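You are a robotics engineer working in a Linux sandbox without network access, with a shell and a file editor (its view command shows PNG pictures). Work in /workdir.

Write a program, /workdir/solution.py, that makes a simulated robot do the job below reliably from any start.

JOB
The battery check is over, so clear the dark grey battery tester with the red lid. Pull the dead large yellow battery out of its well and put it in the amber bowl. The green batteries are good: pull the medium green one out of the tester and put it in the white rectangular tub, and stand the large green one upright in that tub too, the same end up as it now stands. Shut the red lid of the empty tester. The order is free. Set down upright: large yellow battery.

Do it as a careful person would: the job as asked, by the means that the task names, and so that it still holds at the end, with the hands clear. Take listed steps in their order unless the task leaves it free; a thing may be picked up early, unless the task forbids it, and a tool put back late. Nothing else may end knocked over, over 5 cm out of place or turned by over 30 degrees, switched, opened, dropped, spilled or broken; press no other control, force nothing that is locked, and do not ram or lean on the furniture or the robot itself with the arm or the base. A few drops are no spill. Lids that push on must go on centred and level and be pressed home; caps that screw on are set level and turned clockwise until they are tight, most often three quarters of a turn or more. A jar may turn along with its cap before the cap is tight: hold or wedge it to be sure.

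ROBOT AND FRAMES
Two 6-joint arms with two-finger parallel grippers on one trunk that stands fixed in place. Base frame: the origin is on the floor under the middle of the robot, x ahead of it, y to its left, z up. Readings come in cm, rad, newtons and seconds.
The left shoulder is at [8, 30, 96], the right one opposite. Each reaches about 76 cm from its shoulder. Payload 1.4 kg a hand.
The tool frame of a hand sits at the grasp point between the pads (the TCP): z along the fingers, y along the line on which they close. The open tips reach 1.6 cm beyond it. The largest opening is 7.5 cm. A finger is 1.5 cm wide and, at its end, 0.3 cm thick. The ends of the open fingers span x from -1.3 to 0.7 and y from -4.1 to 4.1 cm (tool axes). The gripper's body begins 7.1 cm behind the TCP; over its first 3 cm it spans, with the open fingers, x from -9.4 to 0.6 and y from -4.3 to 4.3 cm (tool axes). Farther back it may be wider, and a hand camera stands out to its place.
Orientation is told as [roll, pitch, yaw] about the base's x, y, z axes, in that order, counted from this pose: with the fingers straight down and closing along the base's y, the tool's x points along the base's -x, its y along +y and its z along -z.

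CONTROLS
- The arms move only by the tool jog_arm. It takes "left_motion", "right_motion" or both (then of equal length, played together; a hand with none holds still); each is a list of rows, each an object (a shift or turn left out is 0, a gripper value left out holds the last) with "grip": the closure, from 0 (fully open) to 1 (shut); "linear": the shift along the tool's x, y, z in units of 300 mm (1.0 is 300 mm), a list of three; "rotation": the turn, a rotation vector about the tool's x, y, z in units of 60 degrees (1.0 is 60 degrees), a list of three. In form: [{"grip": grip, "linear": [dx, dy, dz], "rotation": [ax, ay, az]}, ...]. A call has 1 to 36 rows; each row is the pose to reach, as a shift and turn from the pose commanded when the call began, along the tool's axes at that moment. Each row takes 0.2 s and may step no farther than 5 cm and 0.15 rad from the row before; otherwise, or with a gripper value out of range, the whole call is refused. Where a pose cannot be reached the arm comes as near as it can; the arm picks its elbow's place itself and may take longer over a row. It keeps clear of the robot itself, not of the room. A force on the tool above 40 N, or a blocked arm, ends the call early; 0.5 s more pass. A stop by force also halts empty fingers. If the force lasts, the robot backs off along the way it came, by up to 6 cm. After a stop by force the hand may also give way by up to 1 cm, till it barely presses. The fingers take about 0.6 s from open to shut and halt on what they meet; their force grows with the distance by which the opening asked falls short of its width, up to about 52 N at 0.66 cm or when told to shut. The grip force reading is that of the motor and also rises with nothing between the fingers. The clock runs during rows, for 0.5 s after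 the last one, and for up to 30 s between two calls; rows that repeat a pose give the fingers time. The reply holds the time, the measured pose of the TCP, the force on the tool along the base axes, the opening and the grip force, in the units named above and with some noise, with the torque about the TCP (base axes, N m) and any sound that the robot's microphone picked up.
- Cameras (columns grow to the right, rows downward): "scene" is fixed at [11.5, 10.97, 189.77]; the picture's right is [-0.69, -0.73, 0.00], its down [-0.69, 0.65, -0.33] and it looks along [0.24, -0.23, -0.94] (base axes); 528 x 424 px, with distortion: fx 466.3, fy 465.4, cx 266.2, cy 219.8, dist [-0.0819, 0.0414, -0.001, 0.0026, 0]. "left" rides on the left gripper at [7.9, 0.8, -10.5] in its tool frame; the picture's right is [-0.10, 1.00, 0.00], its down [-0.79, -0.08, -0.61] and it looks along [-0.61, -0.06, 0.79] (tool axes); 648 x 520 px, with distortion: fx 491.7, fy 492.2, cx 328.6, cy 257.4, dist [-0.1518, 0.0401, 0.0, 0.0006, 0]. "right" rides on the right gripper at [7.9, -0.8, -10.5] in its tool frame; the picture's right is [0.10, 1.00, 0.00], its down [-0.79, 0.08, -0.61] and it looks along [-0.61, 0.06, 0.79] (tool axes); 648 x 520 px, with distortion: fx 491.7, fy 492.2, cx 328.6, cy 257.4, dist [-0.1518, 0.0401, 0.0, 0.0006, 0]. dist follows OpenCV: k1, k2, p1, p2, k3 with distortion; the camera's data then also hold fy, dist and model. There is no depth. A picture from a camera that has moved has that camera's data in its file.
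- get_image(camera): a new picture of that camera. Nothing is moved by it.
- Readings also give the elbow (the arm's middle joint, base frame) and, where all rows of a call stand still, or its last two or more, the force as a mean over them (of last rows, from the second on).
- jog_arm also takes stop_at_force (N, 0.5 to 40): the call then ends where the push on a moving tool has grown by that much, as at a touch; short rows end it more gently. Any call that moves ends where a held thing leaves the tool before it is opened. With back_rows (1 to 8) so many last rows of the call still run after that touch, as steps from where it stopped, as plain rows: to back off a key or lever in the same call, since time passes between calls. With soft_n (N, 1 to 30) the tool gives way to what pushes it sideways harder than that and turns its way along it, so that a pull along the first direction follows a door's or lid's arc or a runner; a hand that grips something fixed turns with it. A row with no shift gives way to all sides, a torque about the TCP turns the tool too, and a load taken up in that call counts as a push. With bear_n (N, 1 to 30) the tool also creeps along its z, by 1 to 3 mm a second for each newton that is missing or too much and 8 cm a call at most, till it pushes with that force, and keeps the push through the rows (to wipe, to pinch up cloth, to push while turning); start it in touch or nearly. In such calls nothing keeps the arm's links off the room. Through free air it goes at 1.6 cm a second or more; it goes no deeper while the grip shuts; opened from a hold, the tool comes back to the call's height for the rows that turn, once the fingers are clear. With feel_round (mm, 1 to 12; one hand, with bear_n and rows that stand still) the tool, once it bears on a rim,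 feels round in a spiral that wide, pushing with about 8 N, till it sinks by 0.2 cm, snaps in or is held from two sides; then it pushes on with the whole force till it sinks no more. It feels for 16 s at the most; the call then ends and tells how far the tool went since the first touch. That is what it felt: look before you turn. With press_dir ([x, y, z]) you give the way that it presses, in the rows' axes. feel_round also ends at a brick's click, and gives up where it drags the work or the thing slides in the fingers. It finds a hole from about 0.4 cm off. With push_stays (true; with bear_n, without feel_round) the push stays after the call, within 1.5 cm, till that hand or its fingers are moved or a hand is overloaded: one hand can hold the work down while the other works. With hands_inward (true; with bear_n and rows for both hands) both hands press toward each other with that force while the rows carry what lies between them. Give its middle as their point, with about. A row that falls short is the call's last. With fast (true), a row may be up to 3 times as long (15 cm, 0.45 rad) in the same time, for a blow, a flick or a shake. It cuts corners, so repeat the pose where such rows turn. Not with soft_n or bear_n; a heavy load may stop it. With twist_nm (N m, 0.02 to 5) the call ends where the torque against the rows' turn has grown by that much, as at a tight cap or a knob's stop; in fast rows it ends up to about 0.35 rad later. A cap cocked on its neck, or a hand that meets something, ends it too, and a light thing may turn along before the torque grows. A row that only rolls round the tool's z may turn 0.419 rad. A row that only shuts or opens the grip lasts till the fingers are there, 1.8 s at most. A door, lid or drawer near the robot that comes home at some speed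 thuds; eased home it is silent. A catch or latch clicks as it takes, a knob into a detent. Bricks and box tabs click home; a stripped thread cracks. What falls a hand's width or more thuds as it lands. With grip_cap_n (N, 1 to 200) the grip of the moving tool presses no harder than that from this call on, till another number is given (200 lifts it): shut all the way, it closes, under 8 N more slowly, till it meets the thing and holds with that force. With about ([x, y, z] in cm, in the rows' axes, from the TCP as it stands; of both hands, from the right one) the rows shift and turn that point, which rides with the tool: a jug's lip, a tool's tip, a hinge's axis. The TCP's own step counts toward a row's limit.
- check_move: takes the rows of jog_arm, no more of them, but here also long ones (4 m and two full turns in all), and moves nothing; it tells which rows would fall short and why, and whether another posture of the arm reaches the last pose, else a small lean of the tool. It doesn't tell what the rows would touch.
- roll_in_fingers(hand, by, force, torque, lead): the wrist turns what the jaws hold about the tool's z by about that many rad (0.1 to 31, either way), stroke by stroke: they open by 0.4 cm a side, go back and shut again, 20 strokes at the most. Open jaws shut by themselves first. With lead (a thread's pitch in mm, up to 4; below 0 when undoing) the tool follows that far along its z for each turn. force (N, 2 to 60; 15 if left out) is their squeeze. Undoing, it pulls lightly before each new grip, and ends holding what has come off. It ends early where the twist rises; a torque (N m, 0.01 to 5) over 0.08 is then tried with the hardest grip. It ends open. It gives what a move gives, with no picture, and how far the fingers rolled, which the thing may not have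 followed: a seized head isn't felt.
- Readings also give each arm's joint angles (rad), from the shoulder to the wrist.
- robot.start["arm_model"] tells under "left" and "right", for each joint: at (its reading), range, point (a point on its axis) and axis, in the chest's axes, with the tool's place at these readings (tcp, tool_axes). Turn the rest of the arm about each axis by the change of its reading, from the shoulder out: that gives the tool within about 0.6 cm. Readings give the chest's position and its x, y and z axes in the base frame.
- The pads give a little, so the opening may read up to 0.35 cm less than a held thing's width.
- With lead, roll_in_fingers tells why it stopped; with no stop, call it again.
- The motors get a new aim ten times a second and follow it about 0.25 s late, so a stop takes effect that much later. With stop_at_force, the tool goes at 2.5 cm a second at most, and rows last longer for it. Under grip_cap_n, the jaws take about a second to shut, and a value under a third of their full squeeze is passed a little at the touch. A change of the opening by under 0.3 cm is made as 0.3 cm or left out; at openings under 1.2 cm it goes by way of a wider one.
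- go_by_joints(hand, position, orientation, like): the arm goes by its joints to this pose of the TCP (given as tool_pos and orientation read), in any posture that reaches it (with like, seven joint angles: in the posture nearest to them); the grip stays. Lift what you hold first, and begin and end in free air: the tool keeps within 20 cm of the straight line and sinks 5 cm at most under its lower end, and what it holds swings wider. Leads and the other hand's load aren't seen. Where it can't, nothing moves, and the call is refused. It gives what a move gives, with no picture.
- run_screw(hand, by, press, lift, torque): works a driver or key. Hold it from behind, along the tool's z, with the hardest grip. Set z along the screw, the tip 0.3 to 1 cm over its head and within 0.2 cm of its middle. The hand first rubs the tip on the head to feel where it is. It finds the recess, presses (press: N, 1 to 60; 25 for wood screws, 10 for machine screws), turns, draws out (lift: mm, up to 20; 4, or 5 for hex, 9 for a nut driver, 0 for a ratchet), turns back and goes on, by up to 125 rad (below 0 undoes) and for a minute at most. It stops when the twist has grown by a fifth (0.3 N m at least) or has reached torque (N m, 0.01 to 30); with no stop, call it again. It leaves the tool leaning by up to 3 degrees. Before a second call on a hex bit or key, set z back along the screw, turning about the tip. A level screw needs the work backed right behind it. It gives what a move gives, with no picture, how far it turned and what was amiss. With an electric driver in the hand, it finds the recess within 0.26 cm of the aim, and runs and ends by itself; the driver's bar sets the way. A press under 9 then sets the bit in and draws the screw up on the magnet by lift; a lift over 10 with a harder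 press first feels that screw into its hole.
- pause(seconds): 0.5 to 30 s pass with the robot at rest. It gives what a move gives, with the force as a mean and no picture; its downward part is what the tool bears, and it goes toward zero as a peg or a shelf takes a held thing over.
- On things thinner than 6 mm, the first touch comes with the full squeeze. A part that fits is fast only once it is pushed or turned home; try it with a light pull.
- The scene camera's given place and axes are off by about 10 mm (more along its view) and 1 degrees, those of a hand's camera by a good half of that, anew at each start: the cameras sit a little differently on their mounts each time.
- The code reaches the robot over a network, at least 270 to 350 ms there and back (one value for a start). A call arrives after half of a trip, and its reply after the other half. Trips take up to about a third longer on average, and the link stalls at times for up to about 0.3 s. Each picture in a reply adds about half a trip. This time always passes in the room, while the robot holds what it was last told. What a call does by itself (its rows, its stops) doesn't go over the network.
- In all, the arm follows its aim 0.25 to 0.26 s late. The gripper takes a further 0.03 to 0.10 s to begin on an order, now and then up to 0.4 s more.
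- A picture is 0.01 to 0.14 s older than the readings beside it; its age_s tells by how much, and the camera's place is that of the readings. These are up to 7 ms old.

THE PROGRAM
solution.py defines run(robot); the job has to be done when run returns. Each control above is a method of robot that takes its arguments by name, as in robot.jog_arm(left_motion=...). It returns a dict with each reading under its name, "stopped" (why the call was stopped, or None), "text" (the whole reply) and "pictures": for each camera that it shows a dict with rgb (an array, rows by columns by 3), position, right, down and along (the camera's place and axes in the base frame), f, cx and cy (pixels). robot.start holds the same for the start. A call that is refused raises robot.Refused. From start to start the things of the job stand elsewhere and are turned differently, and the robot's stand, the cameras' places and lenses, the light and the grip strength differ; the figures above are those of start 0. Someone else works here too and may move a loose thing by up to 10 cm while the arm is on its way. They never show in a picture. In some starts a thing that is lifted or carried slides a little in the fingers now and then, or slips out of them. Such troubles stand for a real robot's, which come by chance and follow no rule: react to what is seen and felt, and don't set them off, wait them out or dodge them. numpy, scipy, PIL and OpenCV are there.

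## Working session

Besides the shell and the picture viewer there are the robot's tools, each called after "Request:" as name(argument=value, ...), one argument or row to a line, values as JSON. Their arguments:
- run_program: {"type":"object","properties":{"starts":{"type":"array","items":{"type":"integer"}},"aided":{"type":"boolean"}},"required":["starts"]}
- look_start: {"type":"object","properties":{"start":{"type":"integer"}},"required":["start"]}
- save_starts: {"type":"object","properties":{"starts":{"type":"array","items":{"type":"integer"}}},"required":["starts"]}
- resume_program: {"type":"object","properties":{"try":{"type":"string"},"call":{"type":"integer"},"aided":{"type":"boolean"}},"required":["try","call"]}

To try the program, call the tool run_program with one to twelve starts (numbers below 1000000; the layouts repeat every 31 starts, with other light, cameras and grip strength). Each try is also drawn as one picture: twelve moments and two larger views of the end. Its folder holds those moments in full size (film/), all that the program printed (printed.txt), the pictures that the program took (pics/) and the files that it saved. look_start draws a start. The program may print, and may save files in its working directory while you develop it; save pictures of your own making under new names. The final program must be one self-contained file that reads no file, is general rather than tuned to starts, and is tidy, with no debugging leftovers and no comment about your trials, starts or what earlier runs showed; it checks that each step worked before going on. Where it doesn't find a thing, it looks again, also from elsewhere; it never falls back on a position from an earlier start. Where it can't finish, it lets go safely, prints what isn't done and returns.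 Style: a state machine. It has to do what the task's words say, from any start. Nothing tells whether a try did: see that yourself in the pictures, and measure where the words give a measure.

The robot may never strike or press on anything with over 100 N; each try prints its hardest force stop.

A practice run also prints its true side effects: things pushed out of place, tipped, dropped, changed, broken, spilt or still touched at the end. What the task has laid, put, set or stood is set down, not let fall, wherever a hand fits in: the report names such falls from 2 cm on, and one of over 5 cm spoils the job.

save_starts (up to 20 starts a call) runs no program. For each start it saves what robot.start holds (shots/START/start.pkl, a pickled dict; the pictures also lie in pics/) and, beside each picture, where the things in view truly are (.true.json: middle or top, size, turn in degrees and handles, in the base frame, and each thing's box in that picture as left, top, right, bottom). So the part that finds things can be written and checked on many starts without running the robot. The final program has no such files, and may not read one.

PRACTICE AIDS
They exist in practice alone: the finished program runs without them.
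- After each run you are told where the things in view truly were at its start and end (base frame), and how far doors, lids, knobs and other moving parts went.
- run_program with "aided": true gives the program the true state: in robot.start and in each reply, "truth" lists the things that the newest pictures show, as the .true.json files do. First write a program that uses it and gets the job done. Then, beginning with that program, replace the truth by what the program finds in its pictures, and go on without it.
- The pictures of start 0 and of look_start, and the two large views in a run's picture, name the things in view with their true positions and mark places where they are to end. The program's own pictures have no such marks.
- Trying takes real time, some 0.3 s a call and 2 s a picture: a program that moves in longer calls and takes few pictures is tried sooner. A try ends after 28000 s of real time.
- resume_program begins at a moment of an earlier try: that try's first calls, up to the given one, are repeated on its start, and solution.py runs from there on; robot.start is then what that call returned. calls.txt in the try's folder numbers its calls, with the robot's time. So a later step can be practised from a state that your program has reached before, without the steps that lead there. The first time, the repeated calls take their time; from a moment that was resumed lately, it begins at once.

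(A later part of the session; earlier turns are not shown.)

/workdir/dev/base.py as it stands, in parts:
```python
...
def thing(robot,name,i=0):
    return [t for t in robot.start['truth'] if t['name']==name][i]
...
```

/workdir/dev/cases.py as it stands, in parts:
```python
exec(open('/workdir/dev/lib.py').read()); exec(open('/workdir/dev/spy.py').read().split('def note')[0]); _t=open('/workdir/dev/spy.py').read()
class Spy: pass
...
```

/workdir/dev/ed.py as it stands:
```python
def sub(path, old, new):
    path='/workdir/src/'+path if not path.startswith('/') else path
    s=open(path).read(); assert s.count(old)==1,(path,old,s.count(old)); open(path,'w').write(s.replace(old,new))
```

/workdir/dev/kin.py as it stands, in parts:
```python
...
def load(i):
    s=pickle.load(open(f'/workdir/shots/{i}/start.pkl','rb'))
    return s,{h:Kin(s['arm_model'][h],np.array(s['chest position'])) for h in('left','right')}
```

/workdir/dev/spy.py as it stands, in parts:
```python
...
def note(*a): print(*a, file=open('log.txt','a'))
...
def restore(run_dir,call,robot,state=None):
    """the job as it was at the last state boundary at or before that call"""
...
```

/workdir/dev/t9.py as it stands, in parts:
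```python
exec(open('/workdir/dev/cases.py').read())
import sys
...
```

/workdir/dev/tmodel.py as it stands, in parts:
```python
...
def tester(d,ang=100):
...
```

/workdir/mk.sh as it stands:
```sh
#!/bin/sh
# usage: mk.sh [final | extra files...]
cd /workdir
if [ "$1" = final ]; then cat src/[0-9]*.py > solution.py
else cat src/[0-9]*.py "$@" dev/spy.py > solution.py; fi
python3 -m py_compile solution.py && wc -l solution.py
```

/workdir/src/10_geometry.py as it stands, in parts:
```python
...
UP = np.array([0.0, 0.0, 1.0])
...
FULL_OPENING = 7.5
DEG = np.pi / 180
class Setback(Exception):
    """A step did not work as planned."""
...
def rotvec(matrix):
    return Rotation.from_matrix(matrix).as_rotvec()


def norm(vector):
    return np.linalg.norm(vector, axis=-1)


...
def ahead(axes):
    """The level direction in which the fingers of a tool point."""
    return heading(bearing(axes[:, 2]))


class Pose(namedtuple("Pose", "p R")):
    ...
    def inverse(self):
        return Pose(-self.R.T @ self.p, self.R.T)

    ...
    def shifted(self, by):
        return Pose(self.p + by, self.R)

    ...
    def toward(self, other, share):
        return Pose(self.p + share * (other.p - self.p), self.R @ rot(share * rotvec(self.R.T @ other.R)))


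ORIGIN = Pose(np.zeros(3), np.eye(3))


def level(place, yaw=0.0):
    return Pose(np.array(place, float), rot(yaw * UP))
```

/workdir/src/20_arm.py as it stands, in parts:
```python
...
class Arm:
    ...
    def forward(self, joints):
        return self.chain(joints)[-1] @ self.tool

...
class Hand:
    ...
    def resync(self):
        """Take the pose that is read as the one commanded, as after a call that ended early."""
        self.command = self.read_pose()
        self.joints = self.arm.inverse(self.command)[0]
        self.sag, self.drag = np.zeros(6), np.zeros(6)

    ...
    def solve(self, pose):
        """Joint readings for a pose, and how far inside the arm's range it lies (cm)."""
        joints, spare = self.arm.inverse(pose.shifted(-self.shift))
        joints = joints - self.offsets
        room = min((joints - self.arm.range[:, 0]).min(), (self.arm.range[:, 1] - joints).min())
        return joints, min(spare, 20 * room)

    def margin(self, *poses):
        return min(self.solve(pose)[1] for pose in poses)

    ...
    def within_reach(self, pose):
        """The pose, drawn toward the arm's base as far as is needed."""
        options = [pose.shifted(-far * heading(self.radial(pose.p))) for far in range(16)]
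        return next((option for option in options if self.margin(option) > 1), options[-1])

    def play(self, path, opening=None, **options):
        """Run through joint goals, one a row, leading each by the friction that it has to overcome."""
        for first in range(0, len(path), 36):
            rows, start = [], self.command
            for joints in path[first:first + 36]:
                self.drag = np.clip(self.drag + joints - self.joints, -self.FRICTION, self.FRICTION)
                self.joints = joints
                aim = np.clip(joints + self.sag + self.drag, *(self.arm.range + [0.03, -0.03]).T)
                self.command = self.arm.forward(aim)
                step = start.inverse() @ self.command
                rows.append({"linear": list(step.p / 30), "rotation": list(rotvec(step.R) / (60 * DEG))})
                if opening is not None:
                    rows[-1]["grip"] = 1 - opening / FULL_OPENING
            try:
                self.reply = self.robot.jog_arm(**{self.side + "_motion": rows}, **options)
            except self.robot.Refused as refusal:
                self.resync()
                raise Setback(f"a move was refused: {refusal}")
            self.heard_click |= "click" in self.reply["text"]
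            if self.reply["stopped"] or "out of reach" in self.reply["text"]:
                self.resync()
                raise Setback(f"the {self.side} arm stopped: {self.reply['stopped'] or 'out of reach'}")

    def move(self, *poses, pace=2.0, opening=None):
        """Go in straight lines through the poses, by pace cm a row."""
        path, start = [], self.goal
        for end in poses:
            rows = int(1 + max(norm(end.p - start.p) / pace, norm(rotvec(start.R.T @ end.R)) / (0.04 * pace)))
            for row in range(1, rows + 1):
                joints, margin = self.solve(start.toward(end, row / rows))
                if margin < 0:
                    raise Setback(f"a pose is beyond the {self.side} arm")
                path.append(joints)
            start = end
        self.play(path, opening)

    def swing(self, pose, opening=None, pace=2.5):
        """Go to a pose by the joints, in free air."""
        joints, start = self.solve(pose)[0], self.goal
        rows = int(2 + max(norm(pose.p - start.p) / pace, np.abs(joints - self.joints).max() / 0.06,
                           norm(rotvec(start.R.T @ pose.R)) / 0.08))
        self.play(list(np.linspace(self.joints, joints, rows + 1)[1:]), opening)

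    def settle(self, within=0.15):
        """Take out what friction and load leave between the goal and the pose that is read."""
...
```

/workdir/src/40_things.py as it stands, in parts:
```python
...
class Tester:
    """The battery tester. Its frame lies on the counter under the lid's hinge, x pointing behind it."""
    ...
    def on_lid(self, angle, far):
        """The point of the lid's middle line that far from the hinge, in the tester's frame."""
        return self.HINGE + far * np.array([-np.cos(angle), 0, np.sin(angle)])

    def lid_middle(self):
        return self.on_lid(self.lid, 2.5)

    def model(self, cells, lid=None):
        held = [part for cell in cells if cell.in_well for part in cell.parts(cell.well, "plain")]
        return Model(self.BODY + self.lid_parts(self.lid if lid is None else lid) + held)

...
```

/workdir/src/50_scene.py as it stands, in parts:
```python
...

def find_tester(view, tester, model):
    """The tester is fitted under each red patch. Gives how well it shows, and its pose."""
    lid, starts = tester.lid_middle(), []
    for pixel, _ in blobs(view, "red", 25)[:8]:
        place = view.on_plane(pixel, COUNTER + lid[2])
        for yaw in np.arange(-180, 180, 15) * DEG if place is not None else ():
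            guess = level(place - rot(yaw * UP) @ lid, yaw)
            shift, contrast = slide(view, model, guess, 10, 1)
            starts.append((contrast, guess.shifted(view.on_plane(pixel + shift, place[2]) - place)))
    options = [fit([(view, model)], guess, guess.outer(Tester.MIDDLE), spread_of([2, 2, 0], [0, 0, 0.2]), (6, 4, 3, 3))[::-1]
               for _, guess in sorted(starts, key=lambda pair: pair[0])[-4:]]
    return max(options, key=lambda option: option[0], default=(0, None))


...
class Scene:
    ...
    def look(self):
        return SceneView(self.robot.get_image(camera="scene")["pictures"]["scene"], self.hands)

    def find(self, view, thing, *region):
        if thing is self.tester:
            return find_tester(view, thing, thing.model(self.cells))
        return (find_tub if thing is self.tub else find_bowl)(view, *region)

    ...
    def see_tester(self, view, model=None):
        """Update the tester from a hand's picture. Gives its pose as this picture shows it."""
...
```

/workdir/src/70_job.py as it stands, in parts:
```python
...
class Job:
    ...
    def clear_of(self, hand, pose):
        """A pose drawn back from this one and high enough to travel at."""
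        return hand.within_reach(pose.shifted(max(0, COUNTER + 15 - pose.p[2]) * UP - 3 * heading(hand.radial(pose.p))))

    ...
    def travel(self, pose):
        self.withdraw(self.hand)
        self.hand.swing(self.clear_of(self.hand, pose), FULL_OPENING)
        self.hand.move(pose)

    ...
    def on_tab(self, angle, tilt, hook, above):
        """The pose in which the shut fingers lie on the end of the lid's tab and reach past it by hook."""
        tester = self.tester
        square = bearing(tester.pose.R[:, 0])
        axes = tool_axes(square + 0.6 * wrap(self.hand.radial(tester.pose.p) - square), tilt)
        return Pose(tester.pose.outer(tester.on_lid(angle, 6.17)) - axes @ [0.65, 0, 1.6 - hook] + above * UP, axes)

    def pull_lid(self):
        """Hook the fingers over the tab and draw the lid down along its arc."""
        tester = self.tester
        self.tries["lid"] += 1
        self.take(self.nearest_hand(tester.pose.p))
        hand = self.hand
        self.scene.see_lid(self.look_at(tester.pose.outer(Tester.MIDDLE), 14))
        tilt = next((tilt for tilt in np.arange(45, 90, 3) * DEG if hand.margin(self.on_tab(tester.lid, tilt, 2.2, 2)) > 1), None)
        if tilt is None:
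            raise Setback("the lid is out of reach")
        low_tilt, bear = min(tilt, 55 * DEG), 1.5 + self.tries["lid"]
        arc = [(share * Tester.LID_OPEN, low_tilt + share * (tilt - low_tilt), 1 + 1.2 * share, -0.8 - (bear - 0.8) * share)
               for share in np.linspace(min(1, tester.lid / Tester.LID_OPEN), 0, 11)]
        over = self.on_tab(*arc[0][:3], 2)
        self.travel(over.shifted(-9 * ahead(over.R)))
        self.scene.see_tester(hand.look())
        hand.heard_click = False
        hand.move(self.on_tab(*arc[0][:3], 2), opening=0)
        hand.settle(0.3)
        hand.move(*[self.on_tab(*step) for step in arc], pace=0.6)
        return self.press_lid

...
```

```bash
cd /workdir; cat dev/spy.py dev/sum.sh dev/ed.py dev/ovs.py; ls runs | tail -30
```

```text
# ======== dev harness
import pickle, os, traceback
np.set_printoptions(precision=2, suppress=True, linewidth=200)
_LOG=[]; _N=[0]
def note(*a): print(*a, file=open('log.txt','a'))
class Spy:
    def __init__(s,r): s.r=r; s.start=r.start; s.Refused=r.Refused; s.truth=r.start.get('truth'); s.clock=0; s.seen=set()
    def __getattr__(s,name):
        def call(**kw):
            rep=getattr(s.r,name)(**kw); _LOG.append((name,{k:v for k,v in kw.items() if 'motion' not in k},rep))
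            if rep.get('truth'): s.truth=rep['truth']
            if name=='get_image':
                T=[f"{t['name'].split()[0 if t['name'].endswith('y') else -1]}{t['centre']}"+(f"t{t['tilt']}" if t.get('tilt') else '')+(f"a{t['now']}" if 'now' in t else '') for t in rep.get('truth') or [] if 'batter' in t['name'] or 'bowl' in t['name']]
                T=[t for t in T if t not in s.seen]; s.seen|=set(T)
                note(f"[{len(_LOG)}] pic {kw['camera']}",' '.join(sorted(T)))
            else:
                n='left' if 'left_motion' in kw else 'right'; s.clock=rep['clock']
                extra=[l for l in rep['text'].split('\n') if not l.startswith(('left_','right_','chest','clock')) and 'joints allow' not in l and l.strip()]
                note(f"[{len(_LOG)}] {n[0]} t={rep['clock']:.0f} n={len(kw.get(n+'_motion',[]))} read={np.array(rep[n+'_tool_pos'])} F={np.array(rep[n+'_ft_force'])} w={rep[n+'_width']} gf={rep[n+'_finger_force']}",rep['stopped'] or '',extra or '')
            return rep
        return call
def _overlay(view,items,txt=''):
    im=(255*(view.picture['rgb']/255.)**0.7).astype(np.uint8)
    for model,pose in items:
        for u in trace(view,model,pose)[1]:
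            if np.abs(u).max()<3000: cv2.circle(im,tuple((u*16).astype(int)),16,(0,255,255),-1,cv2.LINE_AA,4)
    if isinstance(view,HandView): im=np.ascontiguousarray(im[::-1,::-1])
    cv2.putText(im,txt,(5,im.shape[0]-10),0,0.8,(255,0,255),2)
    _N[0]+=1; cv2.imwrite(f'o{len(_LOG):03d}_{_N[0]:03d}.jpg',im[...,::-1])
_fit=fit; _Q=[0]
def _show(view,model,P,f):
    _overlay(view,[(model,P)],f'{len(_LOG)} f={f:.2f}'); note(f"     fit {P.p} up={P.R[:,2]} f={f:.2f}",f"tool {view.tool.inner(P.p)}" if hasattr(view,'tool') and norm(view.tool.p-P.p)<4 else '')
def fit(sights,*a,**k):
    P,f=_fit(sights,*a,**k)
    if not _Q[0]: _show(*sights[0],P,f)
    return P,f
_sc=sight_cell
def sight_cell(view,cell,*a,**k):
    _Q[0]=1; P,f=_sc(view,cell,*a,**k); _Q[0]=0; _show(view,cell.model,P,f)
    if hasattr(view,'tool'): _SIGHTS.append(_dumps(dict(n=len(_LOG),camera=view.camera,tool=view.tool,width=view.width,side=view.hand.side,screens=view.screens,cell=cell.name,args=a,pose=P,found=f)))
    return P,f
def _scored(name):
    f=globals()[name]
    def g(view,*a):
        _Q[0]=1; sc,P=f(view,*a); _Q[0]=0; note(f"     {name} {sc:.2f}",P and P.p[:2],P and round(bearing(P.R[:,0])/DEG)); return sc,P
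    globals()[name]=g
for _n in ('find_tub','find_bowl','find_tester'): _scored(_n)
def _noted(cls,name,fmt):
    f=getattr(cls,name) if cls else globals()[name]
    def g(*a,**k):
        r=f(*a,**k); note('    ',name,fmt(r,*a)); return r
    setattr(cls,name,g) if cls else globals().__setitem__(name,g)
_noted(None,'lid_angle',lambda r,*a:round(r/DEG)); _noted(None,'end_evidence',lambda r,*a:round(r,2))
_noted(Planner,'route',lambda r,*a:[x.p for x in r]); _noted(Scene,'patches',lambda r,*a:[x[:2] for x in r])
_noted(Planner,'plan',lambda r,s,c,h:(c.name,r and (r.hand.side,round(r.cost,1))))
import io
_SNAP=[]; _SIGHTS=[]
class _P(pickle.Pickler):
    def persistent_id(s,o):
        if isinstance(o,Spy): return 'ROBOT'
        if isinstance(o,type) and globals().get(o.__name__) is o and o.__name__ not in('Rotation',): return o.__name__
        if isinstance(o,np.ndarray) and o.size>100000 and o.dtype!=np.uint8 and s.lean: return 'BIG'
        if isinstance(o,dict) and 'arm_model' in o and s.lean: return 'BIG'
def _dumps(o,lean=True):
    b=io.BytesIO(); p=_P(b); p.lean=lean; p.dump(o); return b.getvalue()
def _loads(b,robot=None):
    u=pickle.Unpickler(io.BytesIO(b)); u.persistent_load=lambda k: robot if k=='ROBOT' else None if k=='BIG' else globals()[k]
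    return u.load()
def _snap(job):
    c=job.scene.counter; job.scene.counter=None
    b=_dumps(job); job.scene.counter=c; return b
def restore(run_dir,call,robot,state=None):
    """the job as it was at the last state boundary at or before that call"""
    n,name,b=[x for x in pickle.load(open(f'/workdir/runs/{run_dir}/snap.pkl','rb')) if x[0]<=call and state in(None,x[1])][-1]
    job=_loads(b,robot); S,L=pickle.load(open(f'/workdir/runs/{run_dir}/log.pkl','rb'))
    for h in job.hands:
        h.reply=robot.start
        if n!=call: h.resync()
    pics=[e[2] for e in L[:n] if e[0]=='get_image' and e[1]['camera']=='scene']
    if pics: job.scene.counter=View(pics[0]['pictures']['scene'])
    return job,name
def _wrap(name):
    f=getattr(Job,name)
    def g(self):
        _SNAP.append((len(_LOG),name,_snap(self)))
        x=''
        if name=='aim':
            A=self.axes; x=f"{self.hand.side} tilt {np.arccos(-A[2,2])/DEG:.0f} yaw {bearing(A[:,2])/DEG:.0f} slope {np.arcsin(A[2,1])/DEG:.0f} skew {askew(self.cell.pose,A)/DEG:.0f} at {self.cell.pose.p} up {self.cell.pose.R[:,2]}"
        if name=='lower': x=f"place {self.place.spot} yaw {bearing(self.place.axes[:,2])/DEG:.0f} c{self.place.cost:.1f} {self.place.final} held {self.held.p} {self.held.R[:,2]}"
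        note(f"== {name}",self.cell.name if self.cell else '',x)
        try: return f(self)
        except Setback as e: note('!! SETBACK',name,e); raise
    g.__name__=name; setattr(Job,name,g)
import inspect,re
_src=open('/workdir/src/70_job.py').read().split('# ---- states',1)[1]
for _n in re.findall(r'    def (\w+)\(self\):',_src):
    if _n!='let_go': _wrap(_n)
_run=run
def run(robot):
    try: _run(Spy(robot))
    finally: _save(robot)
def _save(robot):
    pickle.dump((robot.start,_LOG),open('log.pkl','wb')); pickle.dump(_SNAP,open('snap.pkl','wb')); pickle.dump(_SIGHTS,open('sights.pkl','wb'))
#!/bin/sh
# short trace of runs: sum.sh 018
for d in /workdir/runs/$1_start*; do echo "--- $(basename $d) $(grep -c '^\[' $d/log.txt) calls $(grep -o ' t=[0-9]*' $d/log.txt | tail -1) lid $(grep lid_angle $d/log.txt | awk '{printf "%s ",$2}') presses $(sed -n '/== press_lid/,/== check_lid/p' $d/log.txt | grep -c '^\[') clicks $(grep -c click $d/log.txt)"; awk '/^\[/{n=$1} /^!!/{print n, substr($0,12,110)} /^== (examine|hang|search)/{print n,$0}' $d/log.txt | head -${2:-14}; done
def sub(path, old, new):
    path='/workdir/src/'+path if not path.startswith('/') else path
    s=open(path).read(); assert s.count(old)==1,(path,old,s.count(old)); open(path,'w').write(s.replace(old,new))
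import sys,glob,cv2,numpy as np
ims=[]; cols=int(sys.argv[1])
for a in sys.argv[2:]:
    d,ns=a.split(':')
    for n in ns.split(','):
        for f in sorted(glob.glob(f'/workdir/runs/{d}/o{int(n):03d}_*.jpg'))[:1]:
            im=cv2.imread(f); im=np.pad(im,((0,520-im.shape[0]),(0,648-im.shape[1]),(0,0))); cv2.putText(im,d[4:],(5,25),0,0.8,(255,0,255),2); ims.append(im)
while len(ims)%cols: ims.append(ims[0]*0)
M=np.vstack([np.hstack(ims[i:i+cols]) for i in range(0,len(ims),cols)]); s=min(1,1500/M.shape[1])
cv2.imwrite('/workdir/v/a.png',cv2.resize(M,None,fx=s,fy=s,interpolation=cv2.INTER_AREA))
008_start5
009_start0
009_start3
010_start0
011_start0
012_start0
013_start0
014_start1
014_start2
014_start3
014_start4
014_start5
014_start6
015_start6
016_start6
017_start6
018_start0
018_start1
018_start2
018_start3
018_start4
018_start5
018_start6
018_start7
019_start10
019_start13
019_start14
019_start19
019_start36
019_start8
```

```bash
cd /workdir; dev/sum.sh 018 5; for r in 018_start0 019_start8 019_start36; do echo ---- $r; sed -n '/== pull_lid/,$p' runs/$r/log.txt | cut -c1-200 | head -48; done
```

```text
--- 018_start0 137 calls  t=234 lid 100 1  presses 1 clicks 1
--- 018_start1 266 calls  t=564 lid  presses 0 clicks 0
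[48] verify the large green battery did not stay as it was set down
[50] == search large green battery 
[165] pull_lid the tester is not where it was
[170] pull_lid the tester is not where it was
[175] pull_lid the tester is not where it was
--- 018_start2 187 calls  t=325 lid  presses 0 clicks 0
[151] verify the medium green battery did not stay as it was set down
[153] == search medium green battery 
[160] pull_lid the tester is not where it was
[165] pull_lid the tester is not where it was
[170] pull_lid the tester is not where it was
--- 018_start3 228 calls  t=387 lid  presses 0 clicks 0
[201] pull_lid the tester is not where it was
[206] pull_lid the tester is not where it was
[211] pull_lid the tester is not where it was
[216] pull_lid the tester is not where it was
--- 018_start4 252 calls  t=495 lid  presses 0 clicks 0
[143] aim the medium green battery is not where it was
[151] == search medium green battery 
[201] pull_lid the tester is not where it was
[212] pull_lid the tester is not where it was
[223] pull_lid the tester is not where it was
--- 018_start5 149 calls  t=300 lid  presses 0 clicks 0
[22] aim the large green battery is not where it was
[25] == search large green battery 
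[122] pull_lid the tester is not where it was
[127] pull_lid the tester is not where it was
[132] pull_lid the tester is not where it was
--- 018_start6 161 calls  t=290 lid  presses 0 clicks 0
[134] pull_lid the tester is not where it was
[139] pull_lid the tester is not where it was
[144] pull_lid the tester is not where it was
[149] pull_lid the tester is not where it was
--- 018_start7 158 calls  t=289 lid  presses 0 clicks 0
[58] reach the medium green battery has moved
[63] == search medium green battery 
[69] aim the medium green battery is not where it was
[72] == search medium green battery 
[78] aim the medium green battery is not where it was
---- 018_start0
== pull_lid  
[114] r t=183 n=12 read=[ 44.32 -12.51 110.29] F=[4.4 3.6 3.8] w=7.5 gf=0.2  
[115] r t=184 n=2 read=[ 47.15 -11.38 110.46] F=[-6.9 -3.7 -5.6] w=7.5 gf=0.0  
[116] pic right 
     fit [ 55.03 -10.55  91.46] up=[0. 0. 1.] f=1.00 
     lid_angle 100
[117] r t=187 n=5 read=[ 56.81  -9.45 110.36] F=[-10.4  -4.1  -7.1] w=0.0 gf=36.6  
[118] r t=188 n=1 read=[ 56.78  -9.38 109.17] F=[2.6 1.6 2.1] w=0.0 gf=36.8  
[119] r t=189 n=1 read=[ 56.74  -9.4  108.29] F=[-2.4 -0.8 -1.1] w=0.0 gf=36.8  
[120] r t=190 n=1 read=[ 56.76  -9.36 108.25] F=[2.  1.5 0.9] w=0.0 gf=37.0  
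[121] r t=191 n=1 read=[ 56.62  -9.31 108.18] F=[11.6  5.3  6.1] w=0.0 gf=36.7  
[122] r t=198 n=29 read=[ 49.26  -9.05 102.95] F=[7.2 2.5 4.9] w=0.0 gf=36.5  
== press_lid  
[123] r t=200 n=9 read=[ 49.44  -9.13 102.84] F=[-2.5 -1.  -4.4] w=0.0 gf=36.8  ['heard: click']
== check_lid  
[124] r t=202 n=3 read=[ 49.17  -9.2  106.78] F=[-5.7 -3.8 -6. ] w=0.0 gf=36.4  
[125] r t=204 n=8 read=[ 38.86 -15.   107.89] F=[-1.1  2.1 -1.4] w=7.5 gf=0.1  
[126] pic right lid[52.5, -10.2, 99.2]a-0.0
     fit [ 55.57 -10.61  91.37] up=[-0.  0.  1.] f=0.79 
     lid_angle 1
== choose  
== inspect  
[127] r t=210 n=19 read=[ 25.55 -43.95 109.36] F=[-0.3  0.8 -0.5] w=7.5 gf=0.1  
[128] pic scene 
     find_tub 0.53 [ 44. -33.] 172
     find_bowl 0.74 [52.25 10.5 ] 0
[129] r t=214 n=11 read=[ 38.43 -32.42 107.64] F=[-0.3  0.9 -0.4] w=7.5 gf=0.1  
[130] pic right 
     fit [ 49.47 -33.58  94.7 ] up=[0.   0.01 1.  ] f=0.92 
[131] r t=218 n=11 read=[ 25.55 -43.92 109.35] F=[ 2.2 -0.5  2.5] w=7.5 gf=0.1  
[132] l t=222 n=19 read=[ 42.28  13.39 107.33] F=[-5.8  3.6 -4.8] w=7.5 gf=0.1  
[133] pic left 
     fit [53.04 10.78 94.93] up=[-0.02  0.    1.  ] f=0.81 
[134] l t=227 n=19 read=[ 25.29  43.12 109.09] F=[2.3 0.5 4.8] w=7.5 gf=0.1  
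[135] r t=231 n=12 read=[ 33.13 -30.76 107.51] F=[-1.9 -1.5  0.2] w=7.5 gf=0.2  
[136] pic right 
     fit [ 44.25 -31.62  93.99] up=[0.01 0.01 1.  ] f=0.66 
== finish  
[137] r t=234 n=12 read=[ 25.57 -44.01 109.52] F=[ 1.3  1.  -0.3] w=7.5 gf=0.0  
---- 019_start8
== pull_lid  
[108] l t=183 n=9 read=[ 53.46  18.47 107.95] F=[-2.3  0.1 -3.4] w=7.5 gf=0.0  
[109] pic left 
     fit [70.   17.06 91.4 ] up=[-0. -0.  1.] f=0.96 
     lid_angle 100
[110] l t=189 n=19 read=[ 60.38  16.83 108.91] F=[3.  0.2 0.2] w=7.5 gf=0.0  
[111] l t=190 n=2 read=[ 63.33  16.26 109.2 ] F=[-8.7  1.2 -3.8] w=7.5 gf=0.1  
[112] pic left 
     fit [69.62 17.27 91.49] up=[ 0.01 -0.    1.  ] f=0.95 
[113] l t=193 n=5 read=[ 71.79  15.8  109.59] F=[-13.9   2.6  -5.4] w=0.0 gf=39.7  
[114] l t=194 n=1 read=[ 71.76  15.67 108.35] F=[-14.2   2.3  -5.7] w=0.0 gf=39.7  
[115] l t=200 n=29 read=[ 64.37  14.93 101.69] F=[-10.3   3.8  -1.5] w=0.0 gf=40.5  
== press_lid  
!! SETBACK press_lid a move was refused: row 7 steps farther than a row can; nothing moved
== recover  
== survey  
[116] l t=202 n=4 read=[ 61.21  15.48 104.65] F=[ 8.4 -3.   1.8] w=7.5 gf=0.0  
[117] l t=207 n=19 read=[ 25.69  42.02 109.55] F=[3.5 0.8 4.8] w=7.5 gf=0.2  
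[118] pic scene lid[67.2, 15.3, 99.3]a4.1
     find_tester 0.64 [69.86 17.06] 2
     find_tub 0.66 [59.75 -4.  ] 92
     find_bowl 0.87 [68.25 36.25] 0
== calibrate  
== choose  
== pull_lid  
[119] l t=213 n=16 read=[ 53.08  17.76 105.78] F=[-11.1   2.3  -6.1] w=7.5 gf=0.0  
[120] pic left 
     fit [69.89 16.79 91.26] up=[ 0. -0.  1.] f=0.83 
     lid_angle 4
[121] l t=217 n=10 read=[ 51.81  16.29 105.27] F=[ 8.4 -3.9  4.4] w=7.5 gf=0.0  
[122] l t=218 n=3 read=[ 54.35  15.58 101.09] F=[ 1.4 -0.8  1.6] w=7.5 gf=0.1  
[123] pic left 
     fit [69.91 17.16 91.83] up=[-0.06  0.01  1.  ] f=0.68 
[124] l t=221 n=5 read=[ 62.93  15.19 100.83] F=[-2.   0.3 -0.5] w=0.0 gf=39.8  
[125] l t=222 n=1 read=[ 63.49  15.14 101.42] F=[-4.4  1.2 -2.7] w=0.0 gf=40.1  
[126] l t=223 n=1 read=[ 63.78  15.2  102.59] F=[-0.7  0.  -1. ] w=0.0 gf=40.2  
[127] l t=224 n=1 read=[ 63.77  15.23 102.63] F=[ 1.7  0.1 -0.8] w=0.0 gf=40.6  
[128] l t=225 n=1 read=[ 63.63  15.22 102.66] F=[ 7.8 -3.   2.8] w=0.0 gf=40.1  
[129] l t=229 n=15 read=[ 63.51  15.21 101.26] F=[ 6.3 -1.4  3.1] w=0.0 gf=40.5  
== press_lid  
!! SETBACK press_lid a move was refused: row 1 steps farther than a row can; nothing moved
== recover  
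== survey  
[130] l t=230 n=4 read=[ 60.4   15.96 106.33] F=[ 3.8 -1.4 -0.6] w=7.5 gf=0.2  
[131] l t=235 n=19 read=[ 25.38  42.11 108.94] F=[ 3.2 -0.2  2.2] w=7.5 gf=0.0  
[132] pic scene lid[68.6, 15.4, 99.3]a4.0
     find_tester 0.92 [71.33 16.87] 1
     find_tub 0.66 [59.75 -4.  ] 92
---- 019_start36
== pull_lid  
[134] l t=233 n=9 read=[ 54.38  10.32 109.47] F=[ 7.7 -3.4  4.8] w=7.5 gf=0.0  
[135] pic left 
     fit [67.95  3.93 91.5 ] up=[-0.01 -0.    1.  ] f=0.96 
     lid_angle 100
[136] l t=240 n=23 read=[ 59.89   7.83 111.1 ] F=[ 0.3 -0.5 -0.3] w=7.5 gf=0.0  
[137] l t=241 n=2 read=[ 62.58   6.78 111.64] F=[-7.1  3.5 -2.7] w=7.5 gf=0.1  
[138] pic left 
     fit [67.57  4.15 91.57] up=[-0.01 -0.01  1.  ] f=0.94 
[139] l t=243 n=5 read=[ 70.93   4.95 111.68] F=[-13.3   4.8  -4.7] w=0.0 gf=44.5  
[140] l t=244 n=1 read=[ 70.95   4.79 111.04] F=[-0.6  0.5  0.9] w=0.0 gf=44.9  
[141] l t=246 n=1 read=[ 70.84   4.71 110.42] F=[-2.2  0.3 -1.4] w=0.0 gf=44.9  
[142] l t=252 n=28 read=[ 63.77   4.23 103.39] F=[-3.1  2.9  1.3] w=0.0 gf=44.8  
== press_lid  
!! SETBACK press_lid a move was refused: row 7 steps farther than a row can; nothing moved
== recover  
== survey  
[143] l t=254 n=4 read=[ 60.91   5.5  105.48] F=[ 5.7 -2.2  0.5] w=7.45 gf=0.1  
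[144] l t=259 n=22 read=[ 27.83  45.38 110.79] F=[4.6 0.2 5.5] w=7.45 gf=0.0  
[145] pic scene lid[67.2, 5.4, 99.3]a4.0
     find_tester 0.63 [67.5   3.72] 2
     find_tub 0.67 [ 55.75 -19.  ] 136
     find_bowl 0.85 [52.75 27.5 ] 0
== calibrate  
== choose  
== pull_lid  
[146] l t=266 n=19 read=[ 54.15   9.29 106.55] F=[-10.4   5.1  -6.4] w=7.45 gf=0.0  
[147] pic left tester[65.7, 5.4, 95.0]
     fit [67.9   3.57 91.45] up=[-0.01  0.01  1.  ] f=0.84 
     lid_angle 5
[148] l t=271 n=14 read=[ 52.11   7.31 106.25] F=[ 8.3 -3.3  2.7] w=7.45 gf=0.0  
[149] l t=272 n=3 read=[ 54.41   6.16 102.33] F=[-1.2  1.6  1.1] w=7.45 gf=0.1  
[150] pic left 
     fit [66.98  3.87 91.39] up=[0.03 0.01 1.  ] f=0.64 
[151] l t=275 n=5 read=[ 62.41   4.12 101.62] F=[-12.8   6.3  -4.9] w=0.0 gf=40.1  
[152] l t=276 n=1 read=[ 62.97   4.17 102.16] F=[-6.   2.  -3.6] w=0.0 gf=39.8  
[153] l t=277 n=1 read=[ 62.92   4.27 103.56] F=[ 8.5 -5.5  2.5] w=0.0 gf=40.3  
[154] l t=278 n=1 read=[ 62.87   4.48 103.37] F=[-4.5  1.2 -2.3] w=0.0 gf=40.4  
[155] l t=279 n=1 read=[ 62.99   4.41 104.11] F=[ 1.6 -0.7  0.1] w=0.0 gf=40.9  
[156] l t=283 n=15 read=[ 62.72   4.52 101.45] F=[ 6.2 -3.3  1.5] w=0.0 gf=40.5  
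== press_lid  
== check_lid  
[157] l t=285 n=3 read=[ 62.89   4.54 105.96] F=[-10.6   6.2  -5.1] w=0.0 gf=40.3  
[158] l t=286 n=4 read=[ 60.23   5.73 108.81] F=[ 7.3 -4.   4. ] w=7.5 gf=0.0  
[159] l t=289 n=9 read=[ 54.01  10.16 110.06] F=[-8.3  2.3 -5.2] w=7.5 gf=0.0  
[160] pic left lid[68.5, 5.4, 99.3]a4.0 tester[66.9, 5.3, 95.0]
     fit [69.34  3.95 91.43] up=[-0.01  0.    1.  ] f=0.84 
     lid_angle 5
```

```bash
cd /workdir; ls dev; cat > /tmp/e1.py <<'EOF'
import sys; sys.path.insert(0,'/workdir/dev')
from ed import sub
s=open('/workdir/src/20_arm.py').read()
a=s.index('    def play(self'); b=s.index('    def move(self')
s=s[:a]+'''    def play(self, path, opening=None, **options):
        """Run through joint goals, leading each by the friction that it has to overcome."""
        aims = [self.command]
        for joints in path:
            self.drag = np.clip(self.drag + joints - self.joints, -self.FRICTION, self.FRICTION)
            self.joints = joints
            led = np.clip(joints + self.sag + self.drag, *(self.arm.range + [0.03, -0.03]).T)
            aims += aims[-1].steps_to(self.arm.forward(led), 4.7, 0.14)
        grip = {} if opening is None else {"grip": 1 - opening / FULL_OPENING}
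        for first in range(1, len(aims), 36):
            steps = [self.command.inverse() @ aim for aim in aims[first:first + 36]]
            rows = [{"linear": list(step.p / 30), "rotation": list(rotvec(step.R) / (60 * DEG)), **grip}
                    for step in steps]
            try:
                self.reply = self.robot.jog_arm(**{self.side + "_motion": rows}, **options)
            except self.robot.Refused as refusal:
                self.resync()
                raise Setback(f"a move was refused: {refusal}")
            self.command = aims[first + len(rows) - 1]
            self.heard_click |= "click" in self.reply["text"]
            if self.reply["stopped"] or "out of reach" in self.reply["text"]:
                self.resync()
                raise Setback(f"the {self.side} arm stopped: {self.reply['stopped'] or 'out of reach'}")

'''+s[b:]
a=s.index('        path, start = [], self.goal'); b=s.index('    def swing(self')
s=s[:a]+'''        way = [self.goal]
        for pose in poses:
            way += way[-1].steps_to(pose, pace, 0.04 * pace)
        if self.margin(*way[1:]) < 0:
            raise Setback(f"a pose is beyond the {self.side} arm")
        self.play([self.solve(pose)[0] for pose in way[1:]], opening)

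'''+s[b:]
open('/workdir/src/20_arm.py','w').write(s)
sub('10_geometry.py','''rotvec(self.R.T @ other.R)))
''','''rotvec(self.R.T @ other.R)))

    def steps_to(self, other, shift, turn):
        """Evenly spaced poses up to the other one, less than this shift and this turn apart."""
        count = 1 + int(max(norm(other.p - self.p) / shift, norm(rotvec(self.R.T @ other.R)) / turn))
        return [self.toward(other, step / count) for step in range(1, count + 1)]
''')
sub('50_scene.py','''def find_tester(view, tester, model):
    """The tester is fitted under each red patch. Gives how well it shows, and its pose."""
    lid, starts = tester.lid_middle(), []
''','''def find_tester(view, model, lid):
    """The tester is fitted with the middle of its lid on each red patch. Gives how well it shows, and its pose."""
    starts = []
''')
sub('50_scene.py','''            return find_tester(view, thing, thing.model(self.cells))
''','''            return max((find_tester(view, thing.model(self.cells, lid), thing.on_lid(lid, 2.5))
                        for lid in {thing.lid, Tester.LID_OPEN}), key=lambda option: option[0])
''')
sub('40_things.py','''    def lid_middle(self):
        return self.on_lid(self.lid, 2.5)

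''','')
sub('70_job.py','''        over = self.on_tab(*arc[0][:3], 2)
        self.travel(over.shifted(-9 * ahead(over.R)))
        self.scene.see_tester(hand.look())
        hand.heard_click = False
        hand.move(self.on_tab(*arc[0][:3], 2), opening=0)
        hand.settle(0.3)
''','''        over = self.on_tab(*arc[0][:3], 2.5)
        hand.swing(self.clear_of(hand, over.shifted(UP - 4 * ahead(over.R))), 0)
        hand.move(hand.within_reach(over.shifted(UP)), over, pace=1.0)
        hand.settle(0.3)
        tester.lid, hand.heard_click = 0, False
''')
EOF
python3 /tmp/e1.py; grep -n "lid_middle\|find_tester" -r src dev/*.py | grep -v "^dev/t[0-9]"; cat dev/x*.py 2>/dev/null | head -30
```

```text
G.pkl
_all.py
a10.py
a7.py
a8.py
a9.py
base.py
cases.py
crop.py
data.py
e1.py
e10.py
e11.py
e2.py
e3.py
e4.py
e5.py
e6.py
e7.py
e8.py
e9.py
ed.py
edge.py
fing.py
kin.py
lib.py
mount.pkl
ov.py
ovs.py
pics.py
reach.py
replay.py
s1.py
s2.py
s3.py
spy.py
src_v1
stub.py
sum.sh
t1.py
t2.py
t3.py
t4.py
t5.py
t6.py
t7.py
t8.py
t9.py
tmodel.py
src/50_scene.py:73:def find_tester(view, model, lid):
src/50_scene.py:148:            return max((find_tester(view, thing.model(self.cells, lid), thing.on_lid(lid, 2.5))
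dev/_all.py:688:    def lid_middle(self):
dev/_all.py:935:def find_tester(view, tester, model):
dev/_all.py:937:    lid, starts = tester.lid_middle(), []
dev/_all.py:1010:            return find_tester(view, thing, thing.model(self.cells))
dev/s3.py:8:    t0=time.time(); sb,B=find_bowl(v); t1=time.time(); su,U=find_tub(v); t2=time.time(); se,E=find_tester(v,te,M); t3=time.time()
dev/spy.py:49:for _n in ('find_tub','find_bowl','find_tester'): _scored(_n)
```

```bash
cd /workdir; cat > dev/res.py <<'EOF'


def run(robot):
    import pickle
    best=None
    for line in open('/workdir/dev/resume.txt'):
        d,call,*state=line.split(); call=int(call)
        rep=pickle.load(open(f'/workdir/runs/{d}/log.pkl','rb'))[1][call-1][2]
        gap=sum(norm(np.array(rep[k])-robot.start[k]) for k in ('left_tool_pos','right_tool_pos'))+0.01*abs(rep['clock']-robot.start['clock'])
        if best is None or gap<best[0]: best=(gap,d,call,state[0] if state else None)
    job,name=restore(best[1],best[2],robot,best[3])
    note('resumed',best,name)
    job.wake=getattr(job,name); job.run()
EOF
for r in 019_start8 019_start36 019_start14 019_start19; do echo $r; grep -B1 -m1 '== pull_lid' runs/$r/log.txt | head -1 | cut -c1-80; awk '/^\[/{n=$1} /== pull_lid/{print n; exit}' runs/$r/log.txt; done; head -3 runs/019_start8/calls.txt; sed -n 105,108p runs/019_start8/calls.txt | cut -c1-150
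```

```text
019_start8
== choose medium green battery 
[107]
019_start36
== choose medium green battery 
[133]
019_start14
== choose large yellow battery 
[117]
019_start19
== choose medium green battery 
[238]
1 2.1 s jog_arm
2 5.3 s jog_arm
3 8.6 s jog_arm
105 177.1 s jog_arm
106 180.2 s jog_arm
107 180.5 s get_image
108 183.4 s jog_arm
```

```bash
cd /workdir; printf '019_start8 107\n019_start36 133\n019_start14 117\n019_start19 238\n' > dev/resume.txt; ./mk.sh dev/res.py
```

```text
1898 solution.py
```

Request:
resume_program(
  try="019_start8",
  call=107,
  aided=true,
)

```text
start 8: the program crashed; ended at 181 s after 0 calls; force stops 0; side effects: none; picture: runs/020_start8/film.png
truly, at the start (base frame, cm): large battery middle [67.0, 18.4, 95.6], turned -90.0 degrees; amber bowl middle [67.7, 34.8, 93.6], turned 109.0 degrees; medium battery middle [67.0, 14.2, 96.2], turned -90.0 degrees; battery tub middle [59.5, -5.4, 93.4], turned 92.0 degrees; large battery middle [48.2, 14.8, 94.4], turned 111.0 degrees; battery tester lid middle [70.4, 15.0, 101.3], turned to 100.0 degrees (shut 0.0, open 100.0); battery tester middle [66.2, 15.0, 95.0], turned -90.0 degrees; led candle middle [75.6, -12.7, 99.3], turned 60.0 degrees; led candle middle [74.1, 52.4, 99.4], turned 10.0 degrees
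truly, at the end (base frame, cm): large battery middle [68.2, 34.4, 95.0], turned -75.0 degrees; amber bowl middle [67.7, 34.8, 93.6], turned 109.0 degrees; medium battery middle [57.5, -7.6, 94.3], turned -90.0 degrees; battery tub middle [59.5, -5.4, 93.4], turned 92.0 degrees; large battery middle [59.9, -1.2, 94.8], turned 93.0 degrees; battery tester lid middle [69.9, 15.4, 101.3], turned to 100.0 degrees (shut 0.0, open 100.0); battery tester middle [65.7, 15.3, 95.0], turned -88.0 degrees; led candle middle [75.6, -12.7, 99.3], turned 60.0 degrees; headlamp switch middle [61.7, -54.0, 98.2], slid to -0.0 (shut 0.0, open 0.2); headlamp head middle [61.0, -53.9, 95.0], turned to 0.0 degrees (shut 0.0, open 60.0); tail cap middle [60.5, -70.7, 107.2], turned -160.0 degrees; short flashlight switch middle [59.9, -68.9, 95.8], slid to -0.0 (shut 0.0, open 0.2); headlamp middle [65.4, -54.4, 95.8], turned -96.0 degrees
truly, parts that move: battery tester lid turns from 0 (shut) to 100 (open) degrees: 100 at the start, 100 to 100 on the way, 100 at the end; headlamp switch slides from 0 (shut) to 2 (open) mm: -0 at the start, -0 to -0 on the way, -0 at the end; headlamp head turns from 0 (shut) to 60 (open) degrees: 0 at the start, 0 to 0 on the way, 0 at the end; short flashlight switch slides from 0 (shut) to 2 (open) mm: -0 at the start, -0 to -0 on the way, -0 at the end
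Traceback (most recent call last):
  File "solution.py", line 1895, in run
    try: _run(Spy(robot))
         ~~~~^^^^^^^^^^^^
  File "solution.py", line 1789, in run
    gap=sum(norm(np.array(rep[k])-robot.start[k]) for k in ('left_tool_pos','right_tool_pos'))+0.01*abs(rep['clock']-robot.start['clock'])
        ~~~^^^^^^^^^^^^^^^^^^^^^^^^^^^^^^^^^^^^^^^^^^^^^^^^^^^^^^^^^^^^^^^^^^^^^^^^^^^^^^^^^^^
  File "solution.py", line 1789, in <genexpr>
    gap=sum(norm(np.array(rep[k])-robot.start[k]) for k in ('left_tool_pos','right_tool_pos'))+0.01*abs(rep['clock']-robot.start['clock'])
                          ~~~^^^
KeyError: 'left_tool_pos'
```

Request:
resume_program(
  try="019_start36",
  call=133,
  aided=true,
)

```text
start 36: the program crashed; ended at 230 s after 0 calls; force stops 0; side effects: none; picture: runs/021_start36/film.png
truly, at the start (base frame, cm): large battery middle [67.0, 8.4, 95.6], turned -90.0 degrees; amber bowl middle [54.7, 30.0, 93.6], turned 12.0 degrees; medium battery middle [67.0, 4.2, 96.2], turned -90.0 degrees; battery tub middle [57.2, -17.0, 93.4], turned 136.0 degrees; large battery middle [50.0, 3.9, 94.4], turned -118.0 degrees; battery tester lid middle [70.4, 5.0, 101.3], turned to 100.0 degrees (shut 0.0, open 100.0); led candle middle [75.6, -22.7, 99.3], turned 60.0 degrees; battery tester middle [66.2, 5.0, 95.0], turned -90.0 degrees
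truly, at the end (base frame, cm): large battery middle [55.7, 28.2, 95.0], turned -81.0 degrees; amber bowl middle [54.7, 30.0, 93.6], turned 12.0 degrees; medium battery middle [54.1, -13.7, 94.3], turned -120.0 degrees; battery tub middle [57.2, -17.0, 93.4], turned 136.0 degrees; large battery middle [61.0, -18.9, 94.8], turned -152.0 degrees; battery tester lid middle [69.9, 5.4, 101.3], turned to 100.0 degrees (shut 0.0, open 100.0); battery tester middle [65.6, 5.3, 95.0], turned -88.0 degrees; led candle middle [75.6, -22.7, 99.3], turned 60.0 degrees; headlamp switch middle [61.7, -64.0, 98.2], slid to -0.0 (shut 0.0, open 0.2); headlamp head middle [61.0, -63.9, 95.0], turned to 0.0 degrees (shut 0.0, open 60.0)
truly, parts that move: battery tester lid turns from 0 (shut) to 100 (open) degrees: 100 at the start, 100 to 100 on the way, 100 at the end; tap lever turns from 0 (shut) to 35 (open) degrees: 0 at the start, 0 to 0 on the way, 0 at the end; headlamp head turns from 0 (shut) to 60 (open) degrees: 0 at the start, 0 to 0 on the way, 0 at the end; headlamp switch slides from 0 (shut) to 2 (open) mm: -0 at the start, -0 to -0 on the way, -0 at the end
Traceback (most recent call last):
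  File "solution.py", line 1895, in run
    try: _run(Spy(robot))
         ~~~~^^^^^^^^^^^^
  File "solution.py", line 1789, in run
    gap=sum(norm(np.array(rep[k])-robot.start[k]) for k in ('left_tool_pos','right_tool_pos'))+0.01*abs(rep['clock']-robot.start['clock'])
        ~~~^^^^^^^^^^^^^^^^^^^^^^^^^^^^^^^^^^^^^^^^^^^^^^^^^^^^^^^^^^^^^^^^^^^^^^^^^^^^^^^^^^^
  File "solution.py", line 1789, in <genexpr>
    gap=sum(norm(np.array(rep[k])-robot.start[k]) for k in ('left_tool_pos','right_tool_pos'))+0.01*abs(rep['clock']-robot.start['clock'])
                          ~~~^^^
KeyError: 'left_tool_pos'
```

Request:
resume_program(
  try="019_start14",
  call=117,
  aided=true,
)

```text
start 14: the program crashed; ended at 199 s after 0 calls; force stops 0; side effects: none; picture: runs/022_start14/film.png
truly, at the start (base frame, cm): large battery middle [67.0, -1.6, 95.6], turned -90.0 degrees; amber bowl middle [55.4, 21.3, 93.6], turned 19.0 degrees; medium battery middle [67.0, -5.8, 96.2], turned -90.0 degrees; battery tub middle [52.0, -26.8, 93.4], turned -91.0 degrees; large battery middle [47.6, -8.9, 94.4], turned -1.0 degrees; battery tester lid middle [70.4, -5.0, 101.3], turned to 100.0 degrees (shut 0.0, open 100.0); battery tester middle [66.2, -5.0, 95.0], turned -90.0 degrees; led candle middle [74.1, 32.4, 99.4], turned 10.0 degrees
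truly, at the end (base frame, cm): large battery middle [55.9, 21.0, 95.0], turned -81.0 degrees; amber bowl middle [55.4, 21.3, 93.6], turned 19.0 degrees; medium battery middle [52.6, -29.2, 94.3], turned -110.0 degrees; battery tub middle [52.0, -26.8, 93.4], turned -91.0 degrees; large battery middle [52.9, -21.0, 94.8], turned -8.0 degrees; battery tester lid middle [70.3, -4.3, 101.3], turned to 100.0 degrees (shut 0.0, open 100.0); led candle middle [74.1, 32.4, 99.4], turned 10.0 degrees; battery tester middle [66.1, -4.6, 95.0], turned -86.0 degrees; bunch of bananas middle [77.6, 51.3, 108.7], turned -90.0 degrees
truly, parts that move: battery tester lid turns from 0 (shut) to 100 (open) degrees: 100 at the start, 100 to 100 on the way, 100 at the end
Traceback (most recent call last):
  File "solution.py", line 1895, in run
    try: _run(Spy(robot))
         ~~~~^^^^^^^^^^^^
  File "solution.py", line 1789, in run
    gap=sum(norm(np.array(rep[k])-robot.start[k]) for k in ('left_tool_pos','right_tool_pos'))+0.01*abs(rep['clock']-robot.start['clock'])
        ~~~^^^^^^^^^^^^^^^^^^^^^^^^^^^^^^^^^^^^^^^^^^^^^^^^^^^^^^^^^^^^^^^^^^^^^^^^^^^^^^^^^^^
  File "solution.py", line 1789, in <genexpr>
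    gap=sum(norm(np.array(rep[k])-robot.start[k]) for k in ('left_tool_pos','right_tool_pos'))+0.01*abs(rep['clock']-robot.start['clock'])
                          ~~~^^^
KeyError: 'left_tool_pos'
```

```bash
cd /workdir; cat > dev/res.py <<'EOF'


def run(robot):
    import pickle
    def key(rep):
        if 'left_tool_pos' in rep: return np.r_[rep['left_tool_pos'],rep['right_tool_pos']]
        return np.r_[list(rep['pictures'].values())[0]['position'],0,0,0]
    best=None
    for line in open('/workdir/dev/resume.txt'):
        d,call,*state=line.split(); call=int(call)
        gap=norm(key(pickle.load(open(f'/workdir/runs/{d}/log.pkl','rb'))[1][call-1][2])-key(robot.start))
        if best is None or gap<best[0]: best=(gap,d,call,state[0] if state else None)
    job,name=restore(best[1],best[2],robot,best[3])
    note('resumed',best,name)
    job.wake=getattr(job,name); job.run()
EOF
python3 - <<'EOF'
import sys; sys.path.insert(0,'/workdir/dev')
from ed import sub
sub('/workdir/dev/spy.py',"        h.reply=robot.start\n","        if 'left_tool_pos' in robot.start: h.reply=robot.start\n        elif h.reply is None: h.reply=S\n")
EOF
./mk.sh dev/res.py
```

```text
1901 solution.py
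```

Request:
resume_program(
  try="019_start8",
  call=107,
  aided=true,
)

```text
start 8: the program ran to its end; ended at 379 s after 82 calls; force stops 0; side effects: none; picture: runs/023_start8/film.png
truly, at the start (base frame, cm): large battery middle [67.0, 18.4, 95.6], turned -90.0 degrees; amber bowl middle [67.7, 34.8, 93.6], turned 109.0 degrees; medium battery middle [67.0, 14.2, 96.2], turned -90.0 degrees; battery tub middle [59.5, -5.4, 93.4], turned 92.0 degrees; large battery middle [48.2, 14.8, 94.4], turned 111.0 degrees; battery tester lid middle [70.4, 15.0, 101.3], turned to 100.0 degrees (shut 0.0, open 100.0); battery tester middle [66.2, 15.0, 95.0], turned -90.0 degrees; led candle middle [75.6, -12.7, 99.3], turned 60.0 degrees; led candle middle [74.1, 52.4, 99.4], turned 10.0 degrees
truly, at the end (base frame, cm): large battery middle [68.2, 34.4, 95.0], turned -75.0 degrees; amber bowl middle [67.7, 34.8, 93.6], turned 109.0 degrees; medium battery middle [57.5, -7.6, 94.3], turned -90.0 degrees; battery tub middle [59.5, -5.4, 93.4], turned 92.0 degrees; large battery middle [59.9, -1.2, 94.8], turned 93.0 degrees; battery tester lid middle [70.4, 15.3, 101.3], turned to 99.9 degrees (shut 0.0, open 100.0); headlamp switch middle [61.7, -54.0, 98.2], slid to -0.0 (shut 0.0, open 0.2); headlamp head middle [61.0, -53.9, 95.0], turned to 0.0 degrees (shut 0.0, open 60.0); tail cap middle [60.5, -70.7, 107.2], turned -160.0 degrees; short flashlight switch middle [59.9, -68.9, 95.8], slid to -0.0 (shut 0.0, open 0.2); headlamp middle [65.4, -54.4, 95.8], turned -96.0 degrees
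truly, parts that move: battery tester lid turns from 0 (shut) to 100 (open) degrees: 100 at the start, 99.9 to 100 on the way, 99.9 at the end; headlamp switch slides from 0 (shut) to 2 (open) mm: -0 at the start, -0 to -0 on the way, -0 at the end; headlamp head turns from 0 (shut) to 60 (open) degrees: 0 at the start, 0 to 0 on the way, 0 at the end; short flashlight switch slides from 0 (shut) to 2 (open) mm: -0 at the start, -0 to -0 on the way, -0 at the end; tap lever turns from 0 (shut) to 35 (open) degrees: 0 at the start, 0 to 0 on the way, 0 at the end
check_lid: the lid did not shut
check_lid: the lid did not shut
check_lid: the lid did not shut
check_lid: the lid did not shut
inspect: the large green battery is no longer in its place
inspect: the large yellow battery is no longer in its place
Not done: the lid is not shut
```

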